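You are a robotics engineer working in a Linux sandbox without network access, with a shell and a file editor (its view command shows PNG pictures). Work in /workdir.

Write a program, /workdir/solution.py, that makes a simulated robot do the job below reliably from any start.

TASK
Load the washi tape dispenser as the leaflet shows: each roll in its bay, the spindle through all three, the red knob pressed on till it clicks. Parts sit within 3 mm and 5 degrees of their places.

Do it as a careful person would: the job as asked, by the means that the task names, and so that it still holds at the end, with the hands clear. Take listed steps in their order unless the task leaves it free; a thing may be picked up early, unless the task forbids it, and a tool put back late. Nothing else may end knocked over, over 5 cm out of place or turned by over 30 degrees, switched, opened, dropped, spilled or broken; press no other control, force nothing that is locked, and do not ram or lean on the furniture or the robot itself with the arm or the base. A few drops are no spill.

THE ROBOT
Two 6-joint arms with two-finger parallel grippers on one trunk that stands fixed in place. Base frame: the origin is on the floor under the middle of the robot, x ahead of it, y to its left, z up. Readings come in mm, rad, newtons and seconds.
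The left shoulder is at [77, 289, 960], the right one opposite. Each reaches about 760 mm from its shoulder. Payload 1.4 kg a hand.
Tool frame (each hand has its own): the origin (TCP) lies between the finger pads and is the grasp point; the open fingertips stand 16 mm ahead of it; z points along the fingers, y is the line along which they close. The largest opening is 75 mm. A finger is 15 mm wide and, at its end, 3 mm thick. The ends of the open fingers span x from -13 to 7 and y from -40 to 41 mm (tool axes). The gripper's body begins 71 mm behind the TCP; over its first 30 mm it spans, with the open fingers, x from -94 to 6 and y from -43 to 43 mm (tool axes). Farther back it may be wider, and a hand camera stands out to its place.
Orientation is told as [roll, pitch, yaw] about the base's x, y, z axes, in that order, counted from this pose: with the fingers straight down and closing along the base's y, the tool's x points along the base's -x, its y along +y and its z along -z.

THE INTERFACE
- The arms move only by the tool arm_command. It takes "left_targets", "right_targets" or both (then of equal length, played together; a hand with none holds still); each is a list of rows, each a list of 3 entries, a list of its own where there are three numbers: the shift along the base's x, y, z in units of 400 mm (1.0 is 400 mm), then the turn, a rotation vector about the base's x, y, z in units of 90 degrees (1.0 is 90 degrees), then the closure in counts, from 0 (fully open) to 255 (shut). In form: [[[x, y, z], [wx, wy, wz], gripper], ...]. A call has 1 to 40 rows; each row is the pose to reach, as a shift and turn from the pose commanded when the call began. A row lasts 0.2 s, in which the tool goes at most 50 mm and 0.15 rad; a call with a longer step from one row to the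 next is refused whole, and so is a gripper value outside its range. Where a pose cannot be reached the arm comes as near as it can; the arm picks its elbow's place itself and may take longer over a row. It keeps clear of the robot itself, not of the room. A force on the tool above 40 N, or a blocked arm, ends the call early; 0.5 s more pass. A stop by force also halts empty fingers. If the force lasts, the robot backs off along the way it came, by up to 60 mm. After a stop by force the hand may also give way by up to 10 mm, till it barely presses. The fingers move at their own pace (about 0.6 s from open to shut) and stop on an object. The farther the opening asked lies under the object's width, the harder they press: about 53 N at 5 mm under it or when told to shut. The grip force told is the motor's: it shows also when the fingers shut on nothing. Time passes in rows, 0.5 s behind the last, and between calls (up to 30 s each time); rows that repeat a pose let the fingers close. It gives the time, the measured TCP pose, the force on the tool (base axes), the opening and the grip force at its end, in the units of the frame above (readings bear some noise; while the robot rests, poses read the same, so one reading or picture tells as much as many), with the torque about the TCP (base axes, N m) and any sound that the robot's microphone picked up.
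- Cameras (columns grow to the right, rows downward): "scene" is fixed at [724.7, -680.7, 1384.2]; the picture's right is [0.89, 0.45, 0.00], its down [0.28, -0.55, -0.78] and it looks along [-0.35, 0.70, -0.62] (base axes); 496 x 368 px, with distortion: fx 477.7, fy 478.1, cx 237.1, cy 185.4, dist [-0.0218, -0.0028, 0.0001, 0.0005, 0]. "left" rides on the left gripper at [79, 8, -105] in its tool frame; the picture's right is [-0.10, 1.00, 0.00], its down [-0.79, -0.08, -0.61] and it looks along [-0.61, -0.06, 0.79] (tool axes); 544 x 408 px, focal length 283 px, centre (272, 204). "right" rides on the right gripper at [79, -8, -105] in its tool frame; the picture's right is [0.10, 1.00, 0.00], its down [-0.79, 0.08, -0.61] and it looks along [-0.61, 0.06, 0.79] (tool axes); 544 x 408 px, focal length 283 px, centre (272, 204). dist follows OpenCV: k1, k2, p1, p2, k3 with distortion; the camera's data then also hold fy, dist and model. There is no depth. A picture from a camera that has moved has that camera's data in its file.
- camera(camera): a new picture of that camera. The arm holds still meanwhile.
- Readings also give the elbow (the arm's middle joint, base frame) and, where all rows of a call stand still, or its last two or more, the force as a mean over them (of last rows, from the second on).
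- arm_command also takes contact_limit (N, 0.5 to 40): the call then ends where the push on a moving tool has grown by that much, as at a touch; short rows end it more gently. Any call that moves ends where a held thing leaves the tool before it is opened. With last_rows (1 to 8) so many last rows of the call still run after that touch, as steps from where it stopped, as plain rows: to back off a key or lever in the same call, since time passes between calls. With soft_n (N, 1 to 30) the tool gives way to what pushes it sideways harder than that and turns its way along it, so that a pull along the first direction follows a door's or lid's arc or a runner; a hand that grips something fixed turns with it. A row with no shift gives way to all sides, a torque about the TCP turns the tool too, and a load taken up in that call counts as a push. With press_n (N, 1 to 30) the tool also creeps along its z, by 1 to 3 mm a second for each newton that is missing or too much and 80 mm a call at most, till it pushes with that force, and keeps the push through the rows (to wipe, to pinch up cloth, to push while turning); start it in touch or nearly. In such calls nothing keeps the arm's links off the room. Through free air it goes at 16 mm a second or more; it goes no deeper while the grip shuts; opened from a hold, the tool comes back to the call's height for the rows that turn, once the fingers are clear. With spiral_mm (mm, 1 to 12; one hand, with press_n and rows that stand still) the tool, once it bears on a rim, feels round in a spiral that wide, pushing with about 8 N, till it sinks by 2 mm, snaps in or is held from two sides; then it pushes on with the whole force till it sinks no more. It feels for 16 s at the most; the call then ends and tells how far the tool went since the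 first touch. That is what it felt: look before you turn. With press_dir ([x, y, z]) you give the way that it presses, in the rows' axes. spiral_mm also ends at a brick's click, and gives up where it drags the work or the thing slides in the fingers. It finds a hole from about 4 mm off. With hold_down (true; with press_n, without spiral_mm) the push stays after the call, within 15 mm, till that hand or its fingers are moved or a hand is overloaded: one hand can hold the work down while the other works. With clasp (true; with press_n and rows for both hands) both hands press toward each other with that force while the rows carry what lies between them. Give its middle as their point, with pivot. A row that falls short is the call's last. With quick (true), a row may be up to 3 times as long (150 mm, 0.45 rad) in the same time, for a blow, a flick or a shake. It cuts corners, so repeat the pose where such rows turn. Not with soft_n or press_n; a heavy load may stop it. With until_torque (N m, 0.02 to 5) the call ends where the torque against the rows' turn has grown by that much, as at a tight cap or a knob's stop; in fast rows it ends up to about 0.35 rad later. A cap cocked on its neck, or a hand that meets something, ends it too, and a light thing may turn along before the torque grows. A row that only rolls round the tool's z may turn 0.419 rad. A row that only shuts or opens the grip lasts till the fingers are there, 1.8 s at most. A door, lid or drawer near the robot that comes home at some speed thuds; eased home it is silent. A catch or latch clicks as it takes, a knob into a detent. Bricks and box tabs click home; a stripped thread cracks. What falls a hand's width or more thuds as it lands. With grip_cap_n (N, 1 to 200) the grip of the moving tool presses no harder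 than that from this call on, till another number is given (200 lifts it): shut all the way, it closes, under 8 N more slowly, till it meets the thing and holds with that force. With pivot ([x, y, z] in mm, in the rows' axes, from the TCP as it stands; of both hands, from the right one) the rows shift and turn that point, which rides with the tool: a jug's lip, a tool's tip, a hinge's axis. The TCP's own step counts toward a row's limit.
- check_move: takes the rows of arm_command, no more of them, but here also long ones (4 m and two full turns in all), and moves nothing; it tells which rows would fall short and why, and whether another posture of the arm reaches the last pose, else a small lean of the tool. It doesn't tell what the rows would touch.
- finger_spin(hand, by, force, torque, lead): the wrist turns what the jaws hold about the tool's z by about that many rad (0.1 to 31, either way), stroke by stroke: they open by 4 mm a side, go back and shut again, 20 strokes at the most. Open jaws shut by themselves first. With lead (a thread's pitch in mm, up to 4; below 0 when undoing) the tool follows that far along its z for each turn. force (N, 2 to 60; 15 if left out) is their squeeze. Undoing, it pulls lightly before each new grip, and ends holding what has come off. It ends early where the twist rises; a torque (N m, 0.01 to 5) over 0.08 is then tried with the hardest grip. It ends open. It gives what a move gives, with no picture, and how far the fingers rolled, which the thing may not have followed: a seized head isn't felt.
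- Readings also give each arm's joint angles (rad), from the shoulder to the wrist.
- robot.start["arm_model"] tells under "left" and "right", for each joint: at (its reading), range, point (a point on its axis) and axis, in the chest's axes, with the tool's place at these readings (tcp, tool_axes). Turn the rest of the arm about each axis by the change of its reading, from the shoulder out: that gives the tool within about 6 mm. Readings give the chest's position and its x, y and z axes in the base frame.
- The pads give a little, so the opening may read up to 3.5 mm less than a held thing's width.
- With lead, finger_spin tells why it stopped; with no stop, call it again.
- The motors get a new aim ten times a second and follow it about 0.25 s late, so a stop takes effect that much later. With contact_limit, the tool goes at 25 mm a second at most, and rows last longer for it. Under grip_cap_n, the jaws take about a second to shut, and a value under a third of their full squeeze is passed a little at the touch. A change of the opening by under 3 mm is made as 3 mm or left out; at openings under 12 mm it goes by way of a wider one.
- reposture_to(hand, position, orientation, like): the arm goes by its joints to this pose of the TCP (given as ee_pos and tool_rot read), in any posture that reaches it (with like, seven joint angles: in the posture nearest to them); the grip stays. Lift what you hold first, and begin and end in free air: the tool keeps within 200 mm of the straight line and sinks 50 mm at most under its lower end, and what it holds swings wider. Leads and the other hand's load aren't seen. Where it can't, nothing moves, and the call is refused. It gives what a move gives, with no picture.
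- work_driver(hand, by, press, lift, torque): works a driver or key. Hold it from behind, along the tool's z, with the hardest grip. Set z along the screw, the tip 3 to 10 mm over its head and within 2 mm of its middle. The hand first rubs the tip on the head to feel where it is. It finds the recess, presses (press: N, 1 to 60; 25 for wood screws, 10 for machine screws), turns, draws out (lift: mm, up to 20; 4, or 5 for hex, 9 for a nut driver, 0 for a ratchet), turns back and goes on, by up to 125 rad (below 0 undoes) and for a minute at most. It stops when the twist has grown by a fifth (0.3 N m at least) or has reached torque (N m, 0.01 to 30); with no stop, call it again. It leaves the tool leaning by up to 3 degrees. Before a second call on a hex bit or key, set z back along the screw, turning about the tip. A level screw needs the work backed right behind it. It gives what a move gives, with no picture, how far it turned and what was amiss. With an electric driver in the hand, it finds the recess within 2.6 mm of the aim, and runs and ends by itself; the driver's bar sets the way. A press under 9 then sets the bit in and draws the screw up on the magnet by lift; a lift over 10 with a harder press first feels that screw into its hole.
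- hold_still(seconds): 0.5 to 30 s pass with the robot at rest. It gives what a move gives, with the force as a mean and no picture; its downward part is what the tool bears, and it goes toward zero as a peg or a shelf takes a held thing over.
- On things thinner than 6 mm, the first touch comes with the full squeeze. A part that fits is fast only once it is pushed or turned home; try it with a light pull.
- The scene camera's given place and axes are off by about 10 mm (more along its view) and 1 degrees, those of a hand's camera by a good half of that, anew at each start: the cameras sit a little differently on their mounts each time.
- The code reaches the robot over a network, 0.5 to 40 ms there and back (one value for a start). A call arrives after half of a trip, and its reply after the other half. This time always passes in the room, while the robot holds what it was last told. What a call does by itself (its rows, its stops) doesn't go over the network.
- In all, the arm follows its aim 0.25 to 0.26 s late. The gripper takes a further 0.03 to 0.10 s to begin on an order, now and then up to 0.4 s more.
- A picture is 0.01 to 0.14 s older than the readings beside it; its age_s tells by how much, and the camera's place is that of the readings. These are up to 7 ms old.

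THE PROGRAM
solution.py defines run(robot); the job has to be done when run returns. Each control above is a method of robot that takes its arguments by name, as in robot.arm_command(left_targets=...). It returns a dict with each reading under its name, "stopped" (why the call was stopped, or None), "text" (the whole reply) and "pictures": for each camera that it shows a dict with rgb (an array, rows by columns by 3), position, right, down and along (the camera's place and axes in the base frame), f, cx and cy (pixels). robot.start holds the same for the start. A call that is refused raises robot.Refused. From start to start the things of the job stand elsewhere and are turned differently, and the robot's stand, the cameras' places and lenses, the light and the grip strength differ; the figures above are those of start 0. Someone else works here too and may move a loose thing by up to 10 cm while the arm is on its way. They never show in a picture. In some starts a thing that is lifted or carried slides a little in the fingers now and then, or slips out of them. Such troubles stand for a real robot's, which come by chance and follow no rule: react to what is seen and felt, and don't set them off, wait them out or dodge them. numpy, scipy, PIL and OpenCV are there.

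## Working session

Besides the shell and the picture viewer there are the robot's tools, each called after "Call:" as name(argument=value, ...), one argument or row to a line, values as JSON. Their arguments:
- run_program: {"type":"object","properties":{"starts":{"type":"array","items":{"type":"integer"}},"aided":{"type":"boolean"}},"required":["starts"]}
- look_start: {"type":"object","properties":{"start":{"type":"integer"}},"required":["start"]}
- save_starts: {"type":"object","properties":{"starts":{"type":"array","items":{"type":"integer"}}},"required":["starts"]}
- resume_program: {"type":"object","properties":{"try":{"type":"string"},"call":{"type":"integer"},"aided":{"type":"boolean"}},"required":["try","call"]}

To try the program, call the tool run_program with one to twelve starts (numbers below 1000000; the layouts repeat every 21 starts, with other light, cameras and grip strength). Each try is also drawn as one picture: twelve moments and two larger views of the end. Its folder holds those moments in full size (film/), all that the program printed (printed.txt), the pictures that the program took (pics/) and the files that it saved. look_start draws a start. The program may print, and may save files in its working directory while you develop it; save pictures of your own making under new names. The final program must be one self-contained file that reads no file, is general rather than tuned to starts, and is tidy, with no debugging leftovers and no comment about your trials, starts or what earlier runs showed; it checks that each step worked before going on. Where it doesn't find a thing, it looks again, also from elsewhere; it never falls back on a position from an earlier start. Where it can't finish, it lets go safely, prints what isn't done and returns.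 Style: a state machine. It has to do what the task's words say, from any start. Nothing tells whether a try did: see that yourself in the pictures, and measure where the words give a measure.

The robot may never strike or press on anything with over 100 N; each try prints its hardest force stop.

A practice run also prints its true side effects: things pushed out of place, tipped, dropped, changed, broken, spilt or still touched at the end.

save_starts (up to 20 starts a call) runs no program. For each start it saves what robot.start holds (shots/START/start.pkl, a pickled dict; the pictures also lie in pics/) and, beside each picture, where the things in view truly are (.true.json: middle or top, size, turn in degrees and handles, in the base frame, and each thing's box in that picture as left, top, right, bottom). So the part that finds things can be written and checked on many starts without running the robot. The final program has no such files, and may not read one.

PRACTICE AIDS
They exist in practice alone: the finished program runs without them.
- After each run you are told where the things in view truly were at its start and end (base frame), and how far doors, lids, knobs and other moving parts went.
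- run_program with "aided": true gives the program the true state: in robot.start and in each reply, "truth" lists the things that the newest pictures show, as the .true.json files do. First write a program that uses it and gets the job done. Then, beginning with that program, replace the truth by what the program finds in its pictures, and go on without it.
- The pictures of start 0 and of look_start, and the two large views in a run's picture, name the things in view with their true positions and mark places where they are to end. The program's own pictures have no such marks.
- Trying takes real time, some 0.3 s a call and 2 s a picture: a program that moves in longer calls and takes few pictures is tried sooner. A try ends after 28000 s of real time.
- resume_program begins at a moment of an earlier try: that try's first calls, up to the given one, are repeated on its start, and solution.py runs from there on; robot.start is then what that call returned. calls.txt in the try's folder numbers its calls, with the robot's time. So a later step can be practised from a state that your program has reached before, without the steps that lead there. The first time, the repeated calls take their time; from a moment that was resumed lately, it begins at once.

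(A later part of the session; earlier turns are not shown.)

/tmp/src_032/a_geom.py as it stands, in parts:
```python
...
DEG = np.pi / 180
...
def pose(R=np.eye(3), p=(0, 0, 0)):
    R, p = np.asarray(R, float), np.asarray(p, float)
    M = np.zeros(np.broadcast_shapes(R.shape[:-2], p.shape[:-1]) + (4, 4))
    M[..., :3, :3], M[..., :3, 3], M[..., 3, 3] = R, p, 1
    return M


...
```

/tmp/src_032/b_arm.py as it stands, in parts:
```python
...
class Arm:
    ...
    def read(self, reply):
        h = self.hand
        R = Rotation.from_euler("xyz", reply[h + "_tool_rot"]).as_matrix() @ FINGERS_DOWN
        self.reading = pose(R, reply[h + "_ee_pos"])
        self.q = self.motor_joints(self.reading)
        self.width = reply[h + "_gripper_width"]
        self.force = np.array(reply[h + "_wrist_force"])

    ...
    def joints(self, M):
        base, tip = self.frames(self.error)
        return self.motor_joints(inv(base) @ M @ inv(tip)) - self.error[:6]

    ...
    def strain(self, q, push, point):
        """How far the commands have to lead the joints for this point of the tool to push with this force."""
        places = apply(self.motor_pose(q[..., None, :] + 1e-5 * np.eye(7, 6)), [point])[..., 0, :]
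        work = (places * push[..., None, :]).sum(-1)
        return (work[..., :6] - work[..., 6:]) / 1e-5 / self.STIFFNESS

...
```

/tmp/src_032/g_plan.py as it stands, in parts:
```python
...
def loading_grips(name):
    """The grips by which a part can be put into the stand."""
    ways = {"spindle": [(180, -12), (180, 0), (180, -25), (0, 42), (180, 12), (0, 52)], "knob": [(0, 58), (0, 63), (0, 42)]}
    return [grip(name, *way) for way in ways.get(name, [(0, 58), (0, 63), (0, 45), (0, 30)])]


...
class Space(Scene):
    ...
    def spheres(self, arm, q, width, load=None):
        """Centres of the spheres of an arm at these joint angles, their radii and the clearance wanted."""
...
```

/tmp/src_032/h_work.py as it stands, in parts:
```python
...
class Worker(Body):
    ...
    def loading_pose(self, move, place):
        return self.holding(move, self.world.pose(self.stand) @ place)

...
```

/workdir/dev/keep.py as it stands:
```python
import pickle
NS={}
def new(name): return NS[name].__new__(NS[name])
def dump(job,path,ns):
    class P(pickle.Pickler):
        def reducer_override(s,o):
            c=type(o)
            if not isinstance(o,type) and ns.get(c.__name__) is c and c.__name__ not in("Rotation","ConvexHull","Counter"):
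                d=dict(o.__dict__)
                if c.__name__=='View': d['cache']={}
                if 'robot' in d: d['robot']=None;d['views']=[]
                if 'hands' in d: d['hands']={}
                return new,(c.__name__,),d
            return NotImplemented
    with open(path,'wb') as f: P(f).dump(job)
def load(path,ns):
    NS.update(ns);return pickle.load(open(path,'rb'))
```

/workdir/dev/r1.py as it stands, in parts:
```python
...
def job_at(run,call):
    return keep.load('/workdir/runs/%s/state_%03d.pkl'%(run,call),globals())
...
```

Call:
run_program(
  starts=[0,2,9,20,1,3,8,12,16,17,19,4],
  aided=true,
)

```text
start 0: the program ran to its end; ended at 1267 s after 700 calls; force stops 0; side effects: none; picture: runs/034_start0/film.png
truly, at the start (base frame, mm): dispenser stand middle [545.0, -85.0, 772.0], turned -52.0 degrees; teal washi roll middle [451.0, 3.0, 750.0], turned -26.0 degrees; pink washi roll middle [401.0, 122.0, 748.0], turned 96.0 degrees; yellow washi roll middle [342.0, -7.0, 753.0], turned 59.0 degrees; spindle middle [544.0, -234.0, 764.0], turned -43.0 degrees; red end knob middle [421.0, -163.0, 749.0], turned 37.0 degrees; spindle rest middle [549.0, -238.0, 752.0], turned -43.0 degrees; dispenser leaflet middle [652.0, 58.0, 880.0], turned -45.0 degrees; red-wheeled roller middle [700.0, -361.0, 767.0], turned 105.0 degrees
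truly, at the end (base frame, mm): dispenser stand middle [520.0, -61.0, 772.0], turned -44.0 degrees; teal washi roll middle [507.0, -36.0, 783.0], turned 46.0 degrees; pink washi roll middle [525.0, -53.0, 783.0], turned -134.0 degrees; yellow washi roll middle [544.0, -72.0, 783.0], turned 46.0 degrees; spindle middle [545.0, -74.0, 783.0], turned -134.0 degrees; red end knob middle [450.0, -132.0, 749.0], turned -168.0 degrees; spindle rest middle [548.0, -239.0, 752.0], turned -44.0 degrees; dispenser leaflet middle [652.0, 58.0, 880.0], turned -45.0 degrees; roller rest middle [716.0, -331.0, 754.0], turned -45.0 degrees; plain fluted roller middle [738.0, -308.0, 767.0], turned 87.0 degrees; red-wheeled roller middle [700.0, -361.0, 767.0], turned 105.0 degrees
fetch: injected drop
fetch: injected drop
set_down: the knob isn't where it was expected
fetch: the knob isn't where it was expected
engage_knob: the knob doesn't go onto the pin
engage_knob: the knob doesn't go onto the pin
set_down: the knob isn't where it was expected
engage_knob: the knob isn't where it was expected
engage_knob: the knob can't be lined up
press_knob: the knob doesn't click
set_down: the knob isn't where it was expected
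set_down: the knob isn't where it was expected
set_down: the knob isn't where it was expected
set_down: the knob isn't where it was expected
give_up: the knob isn't where it was expected
give_up: the knob isn't where it was expected
Not done: the yellow roll isn't in its place.
Not done: the spindle isn't in its place.
Not done: the knob isn't in its place.

start 2: the program ran to its end; ended at 590 s after 320 calls; force stops 0; side effects: none; picture: runs/034_start2/film.png
truly, at the start (base frame, mm): dispenser stand middle [510.0, 124.0, 772.0], turned -51.0 degrees; teal washi roll middle [275.0, 114.0, 750.0], turned 42.0 degrees; pink washi roll middle [432.0, 57.0, 748.0], turned 37.0 degrees; yellow washi roll middle [363.0, 145.0, 753.0], turned -105.0 degrees; spindle middle [532.0, -48.0, 764.0], turned -47.0 degrees; red end knob middle [644.0, 26.0, 749.0], turned 21.0 degrees; spindle rest middle [536.0, -52.0, 752.0], turned -47.0 degrees; dispenser leaflet middle [617.0, 235.0, 880.0], turned -45.0 degrees; red-wheeled roller middle [665.0, -185.0, 767.0], turned 105.0 degrees; roller rest middle [680.0, -154.0, 754.0], turned -45.0 degrees; plain fluted roller middle [703.0, -132.0, 767.0], turned 87.0 degrees
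truly, at the end (base frame, mm): dispenser stand middle [510.0, 124.0, 772.0], turned -51.0 degrees; teal washi roll middle [500.0, 151.0, 783.0], turned 39.0 degrees; pink washi roll middle [516.0, 131.0, 783.0], turned 39.0 degrees; yellow washi roll middle [533.0, 112.0, 784.0], turned 39.0 degrees; spindle middle [519.0, 128.0, 783.0], turned 39.0 degrees; red end knob middle [496.0, 95.0, 781.0], turned 108.0 degrees; dispenser leaflet middle [617.0, 235.0, 880.0], turned -45.0 degrees; spindle rest middle [535.0, -53.0, 752.0], turned -49.0 degrees
fetch: the yellow isn't where it was expected
thread_spindle: injected drop
fetch: the spindle isn't held well
offer_knob: injected drop
Not done: the knob isn't in its place.

start 9: the program ran to its end; ended at 550 s after 305 calls; force stops 0; side effects: none; picture: runs/034_start9/film.png
truly, at the start (base frame, mm): dispenser stand middle [547.0, -28.0, 772.0], turned -91.0 degrees; teal washi roll middle [436.0, -11.0, 750.0], turned 14.0 degrees; pink washi roll middle [503.0, 162.0, 748.0], turned -18.0 degrees; yellow washi roll middle [416.0, 134.0, 753.0], turned 61.0 degrees; spindle middle [487.0, -186.0, 764.0], turned -103.0 degrees; red end knob middle [504.0, 241.0, 749.0], turned -169.0 degrees; spindle rest middle [486.0, -192.0, 752.0], turned -103.0 degrees; red-wheeled roller middle [440.0, -351.0, 767.0], turned 60.0 degrees; roller rest middle [472.0, -340.0, 754.0], turned -90.0 degrees; plain fluted roller middle [504.0, -340.0, 767.0], turned 42.0 degrees; dispenser leaflet middle [708.0, -37.0, 880.0], turned -90.0 degrees
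truly, at the end (base frame, mm): dispenser stand middle [547.0, -27.0, 772.0], turned -91.0 degrees; teal washi roll middle [557.0, 0.0, 783.0], turned -1.0 degrees; pink washi roll middle [556.0, -25.0, 783.0], turned 179.0 degrees; yellow washi roll middle [556.0, -52.0, 783.0], turned 179.0 degrees; spindle middle [556.0, -30.0, 783.0], turned 179.0 degrees; red end knob middle [557.0, 33.0, 783.0], turned 179.0 degrees; red-wheeled roller middle [440.0, -351.0, 767.0], turned 60.0 degrees; roller rest middle [472.0, -340.0, 754.0], turned -90.0 degrees; plain fluted roller middle [504.0, -340.0, 767.0], turned 42.0 degrees; spindle rest middle [490.0, -194.0, 752.0], turned -112.0 degrees
fetch: injected drop
fetch: injected drop

start 20: the program ran to its end; ended at 620 s after 350 calls; force stops 0; side effects: none; picture: runs/034_start20/film.png
truly, at the start (base frame, mm): dispenser stand middle [553.0, 0.0, 772.0], turned -43.0 degrees; teal washi roll middle [435.0, 80.0, 750.0], turned -53.0 degrees; pink washi roll middle [366.0, 159.0, 748.0], turned 11.0 degrees; yellow washi roll middle [404.0, -17.0, 753.0], turned -66.0 degrees; spindle middle [517.0, -154.0, 764.0], turned -36.0 degrees; red end knob middle [579.0, -121.0, 749.0], turned 0.0 degrees; dispenser leaflet middle [689.0, 95.0, 880.0], turned -44.0 degrees; spindle rest middle [522.0, -158.0, 752.0], turned -36.0 degrees
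truly, at the end (base frame, mm): dispenser stand middle [522.0, -27.0, 772.0], turned -50.0 degrees; teal washi roll middle [512.0, 0.0, 783.0], turned 40.0 degrees; pink washi roll middle [528.0, -19.0, 783.0], turned 40.0 degrees; yellow washi roll middle [545.0, -40.0, 783.0], turned 40.0 degrees; spindle middle [531.0, -23.0, 783.0], turned 40.0 degrees; red end knob middle [490.0, 26.0, 783.0], turned -140.0 degrees; spindle rest middle [519.0, -160.0, 752.0], turned -38.0 degrees
fetch: the stand isn't where it was expected
fetch: injected drop
fetch: injected drop

start 1: the program ran to its end; ended at 630 s after 326 calls; force stops 0; side effects: none; picture: runs/034_start1/film.png
truly, at the start (base frame, mm): dispenser stand middle [508.0, -29.0, 772.0], turned -38.0 degrees; teal washi roll middle [352.0, 34.0, 750.0], turned -59.0 degrees; pink washi roll middle [379.0, 129.0, 748.0], turned 174.0 degrees; yellow washi roll middle [381.0, -64.0, 753.0], turned -102.0 degrees; spindle middle [464.0, -190.0, 764.0], turned -52.0 degrees; red end knob middle [607.0, -107.0, 749.0], turned -175.0 degrees; dispenser leaflet middle [637.0, 71.0, 880.0], turned -43.0 degrees; spindle rest middle [468.0, -194.0, 752.0], turned -52.0 degrees
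truly, at the end (base frame, mm): dispenser stand middle [500.0, -54.0, 772.0], turned -40.0 degrees; teal washi roll middle [485.0, -30.0, 783.0], turned 50.0 degrees; pink washi roll middle [505.0, -47.0, 783.0], turned -130.0 degrees; yellow washi roll middle [525.0, -63.0, 783.0], turned 50.0 degrees; spindle middle [508.0, -49.0, 783.0], turned -130.0 degrees; red end knob middle [460.0, -8.0, 783.0], turned 50.0 degrees; spindle rest middle [467.0, -195.0, 752.0], turned -53.0 degrees
thread_spindle: injected drop
offer_knob: injected drop

start 3: the program ran to its end; ended at 987 s after 556 calls; force stops 0; side effects: none; picture: runs/034_start3/film.png
truly, at the start (base frame, mm): dispenser stand middle [587.0, 23.0, 772.0], turned -61.0 degrees; teal washi roll middle [354.0, 124.0, 750.0], turned -56.0 degrees; pink washi roll middle [433.0, 219.0, 748.0], turned -170.0 degrees; yellow washi roll middle [374.0, 30.0, 753.0], turned -135.0 degrees; spindle middle [517.0, -75.0, 764.0], turned -56.0 degrees; red end knob middle [448.0, 3.0, 749.0], turned -129.0 degrees; dispenser leaflet middle [652.0, 200.0, 880.0], turned -45.0 degrees; spindle rest middle [521.0, -80.0, 752.0], turned -56.0 degrees
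truly, at the end (base frame, mm): dispenser stand middle [496.0, 63.0, 772.0], turned -40.0 degrees; teal washi roll middle [480.0, 87.0, 783.0], turned 50.0 degrees; pink washi roll middle [499.0, 71.0, 783.0], turned -130.0 degrees; yellow washi roll middle [520.0, 54.0, 783.0], turned 50.0 degrees; spindle middle [503.0, 68.0, 783.0], turned -130.0 degrees; red end knob middle [455.0, 108.0, 783.0], turned -130.0 degrees; spindle rest middle [521.0, -79.0, 752.0], turned -56.0 degrees; dispenser leaflet middle [652.0, 200.0, 880.0], turned -45.0 degrees
fetch: injected drop
fetch: injected drop
press_knob: the knob doesn't click
press_knob: the knob doesn't click
press_knob: the knob doesn't click

start 8: the program ran to its end; ended at 631 s after 365 calls; force stops 0; side effects: none; picture: runs/034_start8/film.png
truly, at the start (base frame, mm): dispenser stand middle [510.0, 46.0, 772.0], turned -55.0 degrees; teal washi roll middle [434.0, 163.0, 750.0], turned 47.0 degrees; pink washi roll middle [605.0, -83.0, 748.0], turned 3.0 degrees; yellow washi roll middle [317.0, 46.0, 753.0], turned 117.0 degrees; spindle middle [501.0, -140.0, 764.0], turned -54.0 degrees; red end knob middle [394.0, 26.0, 749.0], turned -73.0 degrees; spindle rest middle [505.0, -145.0, 752.0], turned -54.0 degrees; dispenser leaflet middle [652.0, 129.0, 880.0], turned -45.0 degrees
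truly, at the end (base frame, mm): dispenser stand middle [461.0, 59.0, 772.0], turned -60.0 degrees; teal washi roll middle [455.0, 86.0, 783.0], turned 30.0 degrees; pink washi roll middle [467.0, 65.0, 783.0], turned 30.0 degrees; yellow washi roll middle [480.0, 43.0, 783.0], turned -150.0 degrees; spindle middle [470.0, 61.0, 783.0], turned 30.0 degrees; red end knob middle [438.0, 116.0, 783.0], turned 30.0 degrees; spindle rest middle [505.0, -145.0, 752.0], turned -53.0 degrees; dispenser leaflet middle [652.0, 129.0, 880.0], turned -45.0 degrees
thread_spindle: injected drop
fetch: something is in the way
offer_knob: injected drop

start 12: the program ran to its end; ended at 1370 s after 769 calls; force stops 0; side effects: none; picture: runs/034_start12/film.png
truly, at the start (base frame, mm): dispenser stand middle [551.0, -64.0, 772.0], turned -41.0 degrees; teal washi roll middle [432.0, 33.0, 750.0], turned -152.0 degrees; pink washi roll middle [348.0, 3.0, 748.0], turned -148.0 degrees; yellow washi roll middle [417.0, -94.0, 753.0], turned -63.0 degrees; spindle middle [519.0, -220.0, 764.0], turned -59.0 degrees; red end knob middle [695.0, -166.0, 749.0], turned -80.0 degrees; spindle rest middle [522.0, -225.0, 752.0], turned -59.0 degrees; dispenser leaflet middle [652.0, 58.0, 880.0], turned -45.0 degrees
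truly, at the end (base frame, mm): dispenser stand middle [518.0, -34.0, 772.0], turned -44.0 degrees; teal washi roll middle [504.0, -8.0, 783.0], turned 46.0 degrees; pink washi roll middle [522.0, -26.0, 783.0], turned 46.0 degrees; yellow washi roll middle [542.0, -44.0, 783.0], turned 46.0 degrees; spindle middle [526.0, -29.0, 783.0], turned -134.0 degrees; red end knob middle [480.0, 15.0, 783.0], turned -134.0 degrees; spindle rest middle [522.0, -225.0, 752.0], turned -59.0 degrees
thread_spindle: injected drop
offer_knob: injected drop
press_knob: the knob doesn't click
offer_knob: something is in the way
offer_knob: something is in the way
set_down: something is in the way
set_down: something is in the way
set_down: something is in the way
set_down: something is in the way
offer_knob: something is in the way
engage_knob: the knob doesn't go onto the pin

start 16: the program ran to its end; ended at 410 s after 195 calls; force stops 0; side effects: none; picture: runs/034_start16/film.png
truly, at the start (base frame, mm): dispenser stand middle [508.0, 17.0, 772.0], turned -53.0 degrees; teal washi roll middle [445.0, 131.0, 750.0], turned -125.0 degrees; pink washi roll middle [386.0, 177.0, 748.0], turned -131.0 degrees; yellow washi roll middle [280.0, 9.0, 753.0], turned 57.0 degrees; spindle middle [574.0, -175.0, 764.0], turned -47.0 degrees; red end knob middle [629.0, -130.0, 749.0], turned 56.0 degrees; dispenser leaflet middle [625.0, 139.0, 880.0], turned -47.0 degrees
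truly, at the end (base frame, mm): dispenser stand middle [504.0, 1.0, 772.0], turned -40.0 degrees; teal washi roll middle [488.0, 26.0, 783.0], turned 51.0 degrees; pink washi roll middle [508.0, 9.0, 783.0], turned -130.0 degrees; yellow washi roll middle [528.0, -7.0, 783.0], turned 50.0 degrees; spindle middle [622.0, -51.0, 751.0], turned 87.0 degrees; red end knob middle [629.0, -131.0, 749.0], turned 55.0 degrees; spindle rest middle [578.0, -180.0, 752.0], turned -47.0 degrees; dispenser leaflet middle [625.0, 139.0, 880.0], turned -47.0 degrees
thread_spindle: injected drop
Not done: the spindle isn't in its place.
Not done: the knob isn't in its place.

start 17: the program ran to its end; ended at 578 s after 309 calls; force stops 0; side effects: washi knob on the floor; picture: runs/034_start17/film.png
truly, at the start (base frame, mm): dispenser stand middle [567.0, -43.0, 772.0], turned -87.0 degrees; teal washi roll middle [566.0, -228.0, 750.0], turned 133.0 degrees; pink washi roll middle [566.0, 125.0, 748.0], turned 86.0 degrees; yellow washi roll middle [460.0, 42.0, 753.0], turned -44.0 degrees; spindle middle [451.0, -77.0, 764.0], turned -76.0 degrees; red end knob middle [469.0, 116.0, 749.0], turned -176.0 degrees; red-wheeled roller middle [490.0, -401.0, 767.0], turned 60.0 degrees; bearing block middle [467.0, -560.0, 752.0], turned -90.0 degrees; bearing block middle [467.0, -620.0, 752.0], turned -90.0 degrees; roller rest middle [522.0, -390.0, 754.0], turned -90.0 degrees; plain fluted roller middle [554.0, -390.0, 767.0], turned 42.0 degrees; spindle rest middle [453.0, -83.0, 752.0], turned -76.0 degrees; feed plate middle [497.0, -750.0, 750.0], turned -90.0 degrees
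truly, at the end (base frame, mm): dispenser stand middle [576.0, -39.0, 772.0], turned -90.0 degrees; teal washi roll middle [585.0, -12.0, 783.0], turned -180.0 degrees; pink washi roll middle [585.0, -37.0, 783.0], turned -180.0 degrees; yellow washi roll middle [585.0, -63.0, 783.0], turned -180.0 degrees; spindle middle [585.0, -42.0, 783.0], turned -180.0 degrees; red-wheeled roller middle [490.0, -401.0, 767.0], turned 60.0 degrees; roller rest middle [522.0, -390.0, 754.0], turned -90.0 degrees; plain fluted roller middle [554.0, -390.0, 767.0], turned 42.0 degrees; spindle rest middle [452.0, -83.0, 752.0], turned -77.0 degrees; bearing block middle [467.0, -560.0, 752.0], turned -90.0 degrees; bearing block middle [467.0, -620.0, 752.0], turned -90.0 degrees
thread_spindle: injected drop
offer_knob: injected drop
Not done: the knob isn't in its place.

start 19: the program ran to its end; ended at 309 s after 177 calls; force stops 0; side effects: none; picture: runs/034_start19/film.png
truly, at the start (base frame, mm): dispenser stand middle [572.0, 46.0, 772.0], turned -49.0 degrees; teal washi roll middle [414.0, 177.0, 750.0], turned 179.0 degrees; pink washi roll middle [337.0, 96.0, 748.0], turned -144.0 degrees; yellow washi roll middle [419.0, 47.0, 753.0], turned 70.0 degrees; spindle middle [490.0, -83.0, 764.0], turned -41.0 degrees; red end knob middle [497.0, 149.0, 749.0], turned 178.0 degrees; spindle rest middle [494.0, -87.0, 752.0], turned -41.0 degrees; dispenser leaflet middle [677.0, 159.0, 880.0], turned -46.0 degrees
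truly, at the end (base frame, mm): dispenser stand middle [544.0, 20.0, 772.0], turned -50.0 degrees; teal washi roll middle [534.0, 47.0, 783.0], turned -140.0 degrees; pink washi roll middle [549.0, 27.0, 783.0], turned -140.0 degrees; yellow washi roll middle [566.0, 7.0, 783.0], turned -140.0 degrees; spindle middle [632.0, -62.0, 757.0], turned 54.0 degrees; red end knob middle [497.0, 149.0, 749.0], turned 178.0 degrees; spindle rest middle [493.0, -88.0, 752.0], turned -41.0 degrees; dispenser leaflet middle [677.0, 159.0, 880.0], turned -46.0 degrees
thread_spindle: injected drop
Not done: the spindle isn't in its place.
Not done: the knob isn't in its place.

start 4: the program ran to its end; ended at 311 s after 179 calls; force stops 0; side effects: none; picture: runs/034_start4/film.png
truly, at the start (base frame, mm): dispenser stand middle [557.0, -25.0, 772.0], turned -58.0 degrees; teal washi roll middle [346.0, 5.0, 750.0], turned 155.0 degrees; pink washi roll middle [302.0, 69.0, 748.0], turned 50.0 degrees; yellow washi roll middle [466.0, 107.0, 753.0], turned -58.0 degrees; spindle middle [532.0, -171.0, 764.0], turned -49.0 degrees; red end knob middle [452.0, -65.0, 749.0], turned -117.0 degrees; spindle rest middle [536.0, -176.0, 752.0], turned -49.0 degrees; dispenser leaflet middle [659.0, 119.0, 880.0], turned -45.0 degrees; red-wheeled roller middle [701.0, -291.0, 767.0], turned 105.0 degrees; roller rest middle [716.0, -260.0, 754.0], turned -45.0 degrees; plain fluted roller middle [738.0, -238.0, 767.0], turned 87.0 degrees
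truly, at the end (base frame, mm): dispenser stand middle [521.0, -16.0, 772.0], turned -40.0 degrees; teal washi roll middle [506.0, 8.0, 783.0], turned -130.0 degrees; pink washi roll middle [526.0, -8.0, 783.0], turned -130.0 degrees; yellow washi roll middle [546.0, -24.0, 783.0], turned 50.0 degrees; spindle middle [621.0, -101.0, 751.0], turned 61.0 degrees; red end knob middle [452.0, -65.0, 749.0], turned -117.0 degrees; spindle rest middle [536.0, -176.0, 752.0], turned -50.0 degrees; dispenser leaflet middle [659.0, 119.0, 880.0], turned -45.0 degrees
thread_spindle: injected drop
Not done: the spindle isn't in its place.
Not done: the knob isn't in its place.
```

```bash
cd /workdir; for d in 0 2 3 12 16 17 19 4; do ./dev/sum.sh 034_start$d | awk -v d=$d 'BEGIN{p=0} /^---/{on=($2=="034_start"d); p=0; if(on)print} on&&/^[0-9]+ spindle/{p=1} on&&p' | sed 's/~\+/~/g' | cut -c1-700; done
```

```text
--- 034_start0
112 spindle right 1.7 load INJECT fetch spindle [174.1 -85.5 65.] !!125 injected drop!!~ {spindle 0.70}
138 spindle right 1.7 load.. i102/0:-0.9 i85/1.0:-7.4 i55/0:2.1~ i20/0:1.2 i0/1.0:10.1 i0/2.0:-0.4
187 knob left 1.7 [440. -100.] INJECT fetch knob [-15.9 -145.2 51.7] !!202 injected drop!! {knob 0.75}
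215 knob right -0.1 [420. -100.] (229r spi0.29)~ (235r kno-0.17) !!235 the knob isn't where it was expected!!~
248 knob left 1.9 load (251l kno0.17) (254l kno0.28) (257l kno0.33) (260l kno0.20) !!260 the knob isn't where it was expected!! {teal 0.65} {pink 0.67} {yellow 0.65} (270l kno0.34)~. (277l kno0.32) (277r kno0.31). (290l kno0.30).~ (295l kno0.28). (300l kno0.34). (305l kno0.28). eng2.5:13.7 (313l kno0.33).~. (321l kno0.27). eng2:12.4 (329l kno0.27). (334l kno0.28). (339l kno0.29). (344l kno0.29). (349l kno0.29). eng1.5:18.3 (357l kno0.29). eng2.5:18.0 !!359 the knob doesn't go onto the pin!! {teal 0.74} {pink 0.71} (375l kno0.30)~ (375r kno0.30)~.~. (397l kno0.28).~ (402l kno0.27). (407l kno0.29). eng2.5:16.1 (413l kno0.29). eng2:16.9 (420l kno0.29). eng1.5:17.3 (426l kno0.29). eng2.5:14.1 !!
458 knob left 0.3 load (464l kno0.33) (469l kno0.28) (474l kno0.34) (478r kno0.24)~ (482l kno0.31). (485l kno0.24).~ (489l kno0.29). (503l kno0.25). (508l kno0.26). eng2.5:11.1 (515l kno0.24) !!515 the knob isn't where it was expected!! {teal 0.75} {pink 0.71} (531l kno0.27) (531r kno0.29) (536l kno0.27). (548l kno0.26). eng2.5:11.7 (555l kno0.26). eng2:12.5 (563l kno0.25).~.~.~.~ (580l kno0.26). !!580 the knob can't be lined up!! {teal 0.74} {pink 0.71} {yellow 0.73}~ (596r kno0.28)~ (600l kno0.32). (606l kno0.29).~. (623l kno0.34). eng2.5:2.7 <625 'stopped in row 11 (left hand): the arm was > <627 'stopped in row 11 (left hand): the arm was > <629 'stopped in row 11 (left hand): the arm wa
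--- 034_start2
141 spindle right 1.8 load~ INJECT thread_spindle spindle [191.9 -28.2 74.2] !!159 injected drop!!~ {spindle 0.56}
172 spindle right -0.2 [484.8 -25.9] go172:0.0 !!188 the spindle isn't held well!! go193:0.1~ {spindle 0.53}
201 spindle right 0.9 load.... i102/0:-0.8 i85/1.0:-8.6 i55/0:1.5 i20/0:1.8 i0/1.0:-1.
268 knob left 0.8 [500. 20.]
293 knob left 2.1 load INJECT offer_knob knob [5. 0.1 150.2] !!306 injected drop!! {knob 0.56} == STATE give_up | end cpu 146 pics 137
--- 034_start3
143 spindle right 1.6 load (147l yel0.27) INJECT fetch spindle [150.1 -109.6 63.] !!158 injected drop!!~ {spindle 0.64} {pink 0.63} {yellow 0.55}
171 spindle right 1.6 load~.... i102/0:0.5 i85/1.0:-7.1 i55/0:2.7 i55/1.0:-6.~ i20/0:0.6~ i0/1.0:10.~ i0/2.0:11.8 (235l spi0.31)~ i0/2.8:3.
240 knob left 2.3 load go240:0.6 INJECT fetch knob [0.8 -74.1 52.4] !!256 injected drop!!~ {knob 0.56} {pink 0.68} {yellow 0.65}
269 knob left -0.2 [360. 80.]~
293 knob left 1.7 load.... eng2.5:0.2 p20 <346 'left hand out of reach, approached as far a> p24 <349 'left hand out of reach, approached as far a> p28 <352 'left hand out of reach, approached as far a> p32 <355 'left hand out of reach, approached as far a> !!357 the knob doesn't click!! {teal 0.65}~ {pink 0.60} {yellow 0.65}... eng2.5:0.8 p20 <402 'left hand out of reach, approached as far a> p24 <405 'left hand out of reach, approached as far a> p28 <408 'right hand out of reach, approached as far > p32 <411 'left hand out of reach, approached as far a> !!413 the knob doesn't click!! {teal 0.65}~ {pink 0.61}~ {yellow 0.62}.... eng2.5:0.2 p20 <462 'stopped in row 5 (left hand): the arm was 
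495 knob left 1.9 load~... eng2.5:-0.0 p20 <540 'heard: snap']>
~ tea[-0.6 0.3 -0.4] 0.7 pin[-0.1 0.4 -0.3] 0.4 yel[-1.2 0.1 -0.3] 0.8 spi[0.3 0.2 0.5] 0.5 kno[1. 0.2 0.2] 0.1 | end cpu 188 pics 201
--- 034_start12
158 spindle right 1.6 load INJECT thread_spindle spindle [176.7 -59. 68.1] !!175 injected drop!!~ {spindle 0.58}
188 spindle right 0.3 load~..... i102/0:1.3 i85/1.0:-5.4 i55/0:1.7 i20/0:4.2 i20/1.0:-1.2 i0/1.0:8.1 i0/2.0:3.7 i0/2.8:-1.3~
258 knob right 1.3 [460. -80.]~
283 knob left 2.0 load INJECT offer_knob knob [-74.2 -25.5 94.6] !!303 injected drop!! {knob 0.62}~ {knob 0.78}
316 knob left 1.7 [400. -60.]
345 knob left 1.8 load.... eng2.5:-1.0 p20 p24 p28 <398 'stopped in row 7 (left hand): the arm was b> p32 <401 'stopped in row 7 (left hand): the arm was b> !!403 the knob doesn't click!!~ {stand 0.35} {stand 0.00}~ {stand 0.46}~ {teal 0.54} (429r spi0.04) !!430 something is in the way!! {pink 0.75}~ {yellow 0.64} (443r spi0.07) !!446 something is in the way!! {teal 0.79} {pink 0.74} {yellow 0.62} (460l spi0.20)~ (460r spi0.23) !!461 something is in the way!! {pink 0.73} (470l spi0.29) (470r spi0.19) !!472 something is in the way!!~ {pink 0.74} (481l spi0.33) (481r spi0.17) !!482 something is in the way!! {pink 0.72} (491l spi0.34) (491r spi0.22) !!492 something is in the way!! {pink 0.73} (
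510 knob left 2.1 load (513l spi0.34) (513r spi0.22) (534r spi0.11) !!536 something is in the way!!~ {pink 0.75}~ {yellow 0.66}.. (562r spi0.31) (564r spi0.33)~ (569r spi0.32)~..~. eng2.5:6.4..... eng2:7.8.. eng1.5:7.7.. eng2.5:8.1 !!646 the knob doesn't go onto the pin!! {pink 0.73} {yellow 0.70}....... eng2.5:7.9... eng2:7.5.... eng1.5:-1.1 p20 <753 'heard: snap']>
 tea[-0.6 -0.1 -0.3] 0.4 pin[0.1 -0.1 -0.3] 0.3 yel[0.5 0. -0.3] 0.6 spi[0.9 -0. 0.5] 0.6 kno[0.9 -0. -0.1] 0.3 | end cpu 265 pics 270
--- 034_start16
145 spindle right 1.6 load INJECT thread_spindle spindle [197.3 -25.7 72.9] !!160 injected drop!!~ {spindle 0.00}~ {spindle 0.00}~ {spindle 0.49} == STATE give_up | end cpu 148 pics 88
--- 034_start17
173 spindle right 2.2 load INJECT thread_spindle spindle [181.5 5.4 83.8] !!189 injected drop!!~ {spindle 0.49} {yellow 0.70}
202 spindle right 2.2 load (211r spi0.33) (214r spi0.34) go214:0.7. (228r spi0.33). i102/0:-0.4 i85/1.0:-3.2 i55/0:-1.6 i20/0:0.1 i0/1.0:-1.
248 knob left 1.9 load~ INJECT offer_knob knob [-87.2 6.1 78.7] <264 'heard: thud, thud']> !!264 injected drop!!~ {knob 0.00} {knob 0.00} {pink 0.70} {yellow 0.68} {knob 0.00} {knob 0.00} {yellow 0.65} == STATE give_up | end cpu 148 pics 138
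--- 034_start19
149 spindle right 1.6 load~ INJECT thread_spindle spindle [180.7 6.7 86.] !!164 injected drop!!~ {spindle 0.57} == STATE give_up | end cpu 81 pics 79
--- 034_start4
151 spindle right 1.6 load INJECT thread_spindle spindle [178.4 8.7 86.6] !!166 injected drop!!~ {spindle 0.61} == STATE give_up | end cpu 83 pics 79
```

```bash
cd /workdir; awk '$1>=240 && $1<=357' runs/034_start3/log.txt | grep -v -E 'CHECKPOINT|glide|judge|pic .* (stand|teal|pink|yellow|spindle)' | cut -c1-330 | head -90; ls runs/034_start3 | grep state | tr '\n' ' '
```

```text
240 seated spindle [ 1.6 -0.1 -0.4] [-57.    0.1   0.1]
240 == STATE choose
240 world sta(496,59,736|-41) tea(481,85,779|-41) pin(501,67,779|-42) yel(521,48,779|-44) spi(547,26,779|138) kno(446,4,745|79) table 737.0
240 == STATE fetch knob left 2.3 load
240 go left 2 0.6 makes way 0.6
241 go right 1 2.0
242 go left 1 2.0
245     pic 111 l knob 0.57 
248     pic 112 l knob 0.70 
250     pic 113 l knob 0.83 
253 clasp knob 26.7 [ 0.7  0.3  0.  -0.   0.  -0.2]
254 INJECT fetch knob [  0.8 -74.1  52.4]
256 TROUBLE injected drop
256 == STATE recover
257 == STATE search
259 go left 1 2.0
261 go right 1 2.0
263     loosen teal left [-0.7 -0.   0.   0.   3.2  1.1]
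263   finding knob 0 0.15 [413.  42. 746.] [-0.  0. -1.] [ 9.  -1.4 -3.8  1.1]
263   finding knob 0 0.48 [410.  40. 751.] [ 0.6  0.8 -0. ] [9.  2.4 1.8 6.4]
263   finding knob 0 0.56 [412.  43. 746.] [ 0. -0.  1.] [8.2 5.  3.  6.9]
263     loosen knob right [  5.   24.4 -52.2  -1.2   6.4  -0.1]
263   finding knob 58 0.25 [401.  28. 765.] [-0.1 -0.2 -1. ] [ 2.1 -1.3  7.2]
263   finding knob 58 -0.01 [395.  21. 781.] [-0.5 -0.8 -0.1] [-1.8 -2.2  3. ]
263   finding knob 58 0.37 [411.  42. 751.] [ 0.6  0.6 -0.6] [3.8 1.6 6.9]
263   finding knob 58 0.30 [412.  41. 749.] [-0.6  0.7 -0.4] [4.1 1.2 6.1]
263   finding knob 30 -0.03 [400.  16. 768.] [-0.1  0.  -1. ] [-1.1 -2.2  1.8]
263   finding knob 30 0.07 [411.  42. 747.] [-0.1  0.9 -0.4] [4.5 2.1 5.2]
263   finding knob 30 0.15 [411.  42. 748.] [-0.6  0.7 -0.3] [4.2 1.1 5.8]
263   finding knob 30 -0.06 [408.  39. 752.] [-0. -0. -1.] [-1.4 -3.8  2.6]
263 find knob 0.56
263 go left 1 2.0
265 go left 1 2.0
266 go right 1 2.0
268 go right 1 2.0
269 find pink 0.68
269 find yellow 0.65
269 == STATE choose
269 world sta(495,60,736|-42) tea(480,85,779|-41) pin(500,68,779|-42) yel(519,50,779|-42) spi(546,26,778|137) kno(412,43,745|4) table 736.8
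269 == STATE fetch knob left -0.2 [360.  80.]
269 go left 1 2.0
272     pic 121 l knob 0.54 
272     pic 121 r knob 0.81 
275     pic 122 l knob 0.55 
278     pic 123 l knob 0.51 
282 clasp knob 27.0 [ 0.5  0.5  0.2 -0.1  0.1 -0. ]
284     pic 124 l knob 0.49 LOW
284 == STATE set_down
284 go left 2 1.2
287     loosen knob left [ 0.6 -1.1  2.4 -0.1 -5.4 -0.1]
287     pic 126 l knob 0.59 
289     pic 127 l knob 0.55 
293     loosen knob left [-1.2  4.6  7.4  0.3 -1.4  1.3]
293     pic 128 l knob 0.47 LOW
293 == STATE choose
293 world sta(496,59,736|-42) tea(481,85,778|-42) pin(500,68,779|-42) yel(519,50,778|-42) spi(546,25,778|137) kno(358,79,750|-121) table 736.6
293 == STATE fetch knob left 1.7 load
293 go left 2 2.0
296     pic 130 l knob 0.66 
299     pic 131 l knob 0.59 
301     pic 132 l knob 0.69 
302 clasp knob 27.0 [-0.6  1.1 -0.1 -0.5  0.1 -0.2]
304     pic 133 l knob 0.69 
304 == STATE offer_knob
304 go left 1 2.0
305 go right 1 2.0
308     pic 135 l knob 0.68 
308     pic 135 r knob 0.69 
312     pic 137 l knob 0.85 
312     pic 137 r knob 0.50 LOW
312 bring knob [-81.5   9.   43. ] off [-1.7  0.9 -0.6] 1.3 in hand [ 0.3  0.8 -1.9  0.3 -2.2  0.3]
318     pic 139 l knob 0.84 
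318     pic 139 r knob 0.49 LOW
318 bring knob [-81.5   9.   43. ] off [-1.7  0.6 -1. ] 0.2 in hand [ 0.6  0.7 -2.3  0.2 -2.7  0.3]
318 go right 1 1.7
332 clasp spindle 26.4 [-0.2 -0.1 -0.1  0.  -0.   0. ]
332 == STATE engage_knob
338     pic 144 l knob 0.88 
338 bring knob [-75.5   9.   43. ] off [1.  0.4 0.7] 0.5 in hand [ 0.8  0.7 -2.5  0.2 -2.9  0.3]
343     pic 145 l knob 0.88 
343 bring knob [-75.5   9.   43. ] off [ 0.2 -0.4 -0. ] 0.3 in hand [ 1.   0.6 -2.6  0.2 -3.1  0.2]
344 engage 2.5 left to go 0.2 [-61.    8.6  44.2] [58.   9.4 43.1]
344 == STATE press_knob
345 press 20 [-59.    8.8  45.3] [54.   9.6 43.1] [-6.9  6.6  0.2] [ 6.3 -6.7  1.3]
346 TEXT ['left hand out of reach, approached as far as the arm can: row 5 (row 5: the arm would meet the other arm; short by 3.0 mm and 0.017 rad)', 'stopped in row 6 (left hand): the arm was blocked (hand on something outside); the commanded pose is now the measured one']
348 press 24 [-58.5   9.2  45.4] [53.2 10.2 43.4] [-10.5   7.8   1.2] [ 6.7 -6.9 -0.7]
349 TEXT ['left hand out of reach, approached as far as the arm can: row 3 (row 3: the arm would meet the other arm; short by 21.0 mm and 0.07 rad)', 'right hand out of reach, approached as far as the arm can: row 3 (row 3: the arm would meet the other arm; short by 11.0 mm and 0.035 rad)', 'stopped in row 4 (left hand): the arm
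351 press 28 [-58.8   9.2  45.7] [53.3 10.7 43.2] [-9.1  7.7 -1.1] [ 7.  -7.6  0.4]
352 TEXT ['left hand out of reach, approached as far as the arm can: row 2 (row 2: the arm would meet the other arm; short by 8.0 mm and 0.035 rad)', 'stopped in row 3 (left hand): the arm was blocked (hand on something outside); the commanded pose is now the measured one']
354 press 32 [-58.5   9.5  45.6] [53.2 10.7 43.2] [-8.   6.7 -0.2] [ 5.6 -7.5 -0.5]
state_000.pkl state_009.pkl state_025.pkl state_037.pkl state_048.pkl state_069.pkl state_080.pkl state_103.pkl state_116.pkl state_143.pkl state_158.pkl state_159.pkl state_171.pkl state_188.pkl state_240.pkl state_256.pkl state_257.pkl state_269.pkl state_284.pkl state_293.pkl state_304.pkl state_332.pkl state_344.pkl state_357.pkl state_363.pkl state_370.pkl state_391.pkl state_400.pkl state_413.pkl state_419.pkl state_426.pkl state_448.pkl state_460.pkl state_473.pkl state_479.pkl state_486.pkl state_495.pkl state_506.pkl state_531.pkl state_538.pkl state_548.pkl 
```

```bash
cd /workdir; grep -l "would meet the other arm" runs/0[23]*/log.txt | while read f; do echo $f $(grep -c "would meet the other arm" $f) $(grep -B1 "would meet the other arm" $f | head -1 | cut -c1-60); done; cat > dev/pr1.py <<'E'
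from r1 import *
import glob,re
def virt(job,F):
    w=job.world;ax=w.pose(job.stand)[:3,0];out=[]
    for m,s in ((job.move,1),(job.backing,-1)):
        a=m.arm;q=a.joints(job.loading_pose(m,m.end));q=q+a.strain(q,s*F*ax,a.push_point)
        c,r,_=w.spheres(a,q[None],a.width);out.append((c[0],r,q))
    D=cdist(out[0][0],out[1][0])-out[0][1][:,None]-out[1][1];i,j=np.unravel_index(D.argmin(),D.shape)
    return D.min(),i,j
def gname(m):
    return min(range(len(loading_grips(m.thing.name))),key=lambda k:np.abs(loading_grips(m.thing.name)[k]-m.grip).sum())
if __name__=='__main__':
  for f in sorted(glob.glob('/workdir/runs/03[234]*/log.txt')):
    L=open(f).read()
    for c in re.findall(r'(\d+) == STATE press_knob',L):
        run=f.split('/')[3];job=job_at(run,int(c));nxt=L.split(c+' == STATE press_knob')[1].split('== STATE')[0]
        print(run,c,gname(job.move),gname(job.backing),'spin %.0f %.0f'%tuple(np.arcsin(job.world.pose(job.stand)[2,:3]@m.end[:3,1])/DEG for m in (job.move,job.backing)),['%.0f:%d,%d'%virt(job,F) for F in (10,20,28)],'meet'*('would meet' in nxt),'blocked'*('blocked' in nxt),re.findall(r'press (\d+)',nxt),'snap'*('snap' in nxt))
E
cd dev; python pr1.py
```

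```text
runs/024_start70/log.txt 32 59 go left 1 1.7
runs/034_start3/log.txt 10 345 press 20 [-59. 8.8 45.3] [54. 9.6 43.1] [-6.9 6.6
032_start88 251 0 0 spin -0 -40 ['20:0,63', '31:21,142', '17:152,121']   ['20'] snap
032_start89 297 0 0 spin -0 -30 ['22:0,47', '9:21,142', '10:5,158']   ['20'] snap
032_start90 260 0 0 spin -0 -20 ['13:134,152', '-16:122,152', '-25:140,152']   ['20'] snap
032_start91 309 0 1 spin 10 -50 ['4:29,63', '-1:21,139', '-19:128,156']   ['20'] snap
032_start92 247 0 0 spin -0 -10 ['12:135,152', '-24:134,152', '-21:17,149']   ['20'] snap
032_start93 242 0 0 spin -0 -10 ['11:135,152', '-10:146,152', '-17:56,149']   ['20'] snap
032_start94 320 0 0 spin 0 -20 ['-8:134,152', '-13:59,145', '-31:139,156']  blocked ['20', '24'] snap
032_start95 283 0 0 spin 10 -40 ['21:0,63', '16:116,152', '11:152,121']   ['20'] snap
032_start96 306 0 0 spin -0 -30 ['21:113,152', '9:122,152', '-6:5,158']   ['20'] snap
032_start97 274 0 0 spin 10 -30 ['10:134,152', '2:45,142', '-1:1,156']   ['20'] snap
032_start98 276 0 0 spin 10 -20 ['9:135,152', '-9:146,152', '-31:56,149']   ['20'] snap
032_start99 280 0 0 spin -0 -30 ['13:0,23', '0:21,127', '-26:5,156']   ['20'] snap
033_start100 313 0 0 spin -0 -30 ['21:0,47', '13:122,152', '4:5,158']   ['20'] snap
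033_start101 239 0 0 spin 40 -10 ['11:3,2', '-3:95,117', '-16:149,77']   ['20'] snap
033_start102 233 0 0 spin -0 -30 ['16:0,23', '3:21,127', '-27:5,156']   ['20'] snap
033_start103 229 0 0 spin -0 -30 ['17:0,35', '-1:33,142', '-15:0,156']   ['20'] snap
033_start104 260 0 0 spin -0 -40 ['18:0,47', '18:21,142', '21:1,156']   ['20'] snap
033_start105 259 0 0 spin -0 -30 ['19:113,152', '6:122,152', '-7:5,158']   ['20'] snap
033_start106 264 0 0 spin -0 -30 ['23:93,152', '8:122,152', '-0:1,158']   ['20'] snap
033_start107 253 0 0 spin -0 -30 ['9:0,23', '-4:13,145', '-32:40,156']   ['20'] snap
033_start108 251 0 0 spin -0 -40 ['15:1,47', '26:61,121', '19:1,156']   ['20'] snap
033_start109 248 0 0 spin -0 -40 ['22:0,63', '33:21,142', '20:152,121']   ['20'] snap
033_start110 287 0 0 spin -0 -30 ['19:0,47', '10:21,142', '9:17,158']   ['20'] snap
033_start111 276 0 0 spin -0 -20 ['13:93,152', '-16:105,152', '-17:140,152']   ['20'] snap
034_start0 624 2 0 spin -0 -30 ['4:5,78', '-5:4,156', '-16:61,158']  blocked [] 
034_start1 308 0 0 spin -0 -30 ['22:1,62', '11:122,152', '5:1,158']   ['20'] snap
034_start12 392 2 0 spin -0 -50 ['9:1,63', '27:1,156', '57:152,121']  blocked ['20', '24', '28', '32'] 
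034_start12 751 2 0 spin -0 -40 ['7:5,99', '17:1,156', '38:77,158']   ['20'] snap
034_start20 332 0 0 spin 0 -30 ['17:0,47', '6:21,142', '1:1,156']   ['20'] snap
034_start3 344 2 0 spin -0 -40 ['6:17,79', '-1:5,156', '34:45,156'] meet blocked ['20', '24', '28', '32'] 
034_start3 400 2 0 spin -0 -40 ['4:17,79', '-3:5,156', '33:45,156'] meet blocked ['20', '24', '28', '32'] 
034_start3 460 2 0 spin -0 -40 ['3:17,79', '-4:5,156', '33:116,158'] meet blocked ['20', '24', '28', '32'] 
034_start3 538 2 0 spin -0 -40 ['6:1,63', '2:5,156', '35:21,156']   ['20'] snap
034_start8 347 0 0 spin -0 -10 ['15:135,152', '-26:134,152', '-22:17,149']   ['20'] snap
034_start9 287 0 2 spin 40 0 ['17:3,2', '2:26,69', '-7:142,60']   ['20'] snap
```

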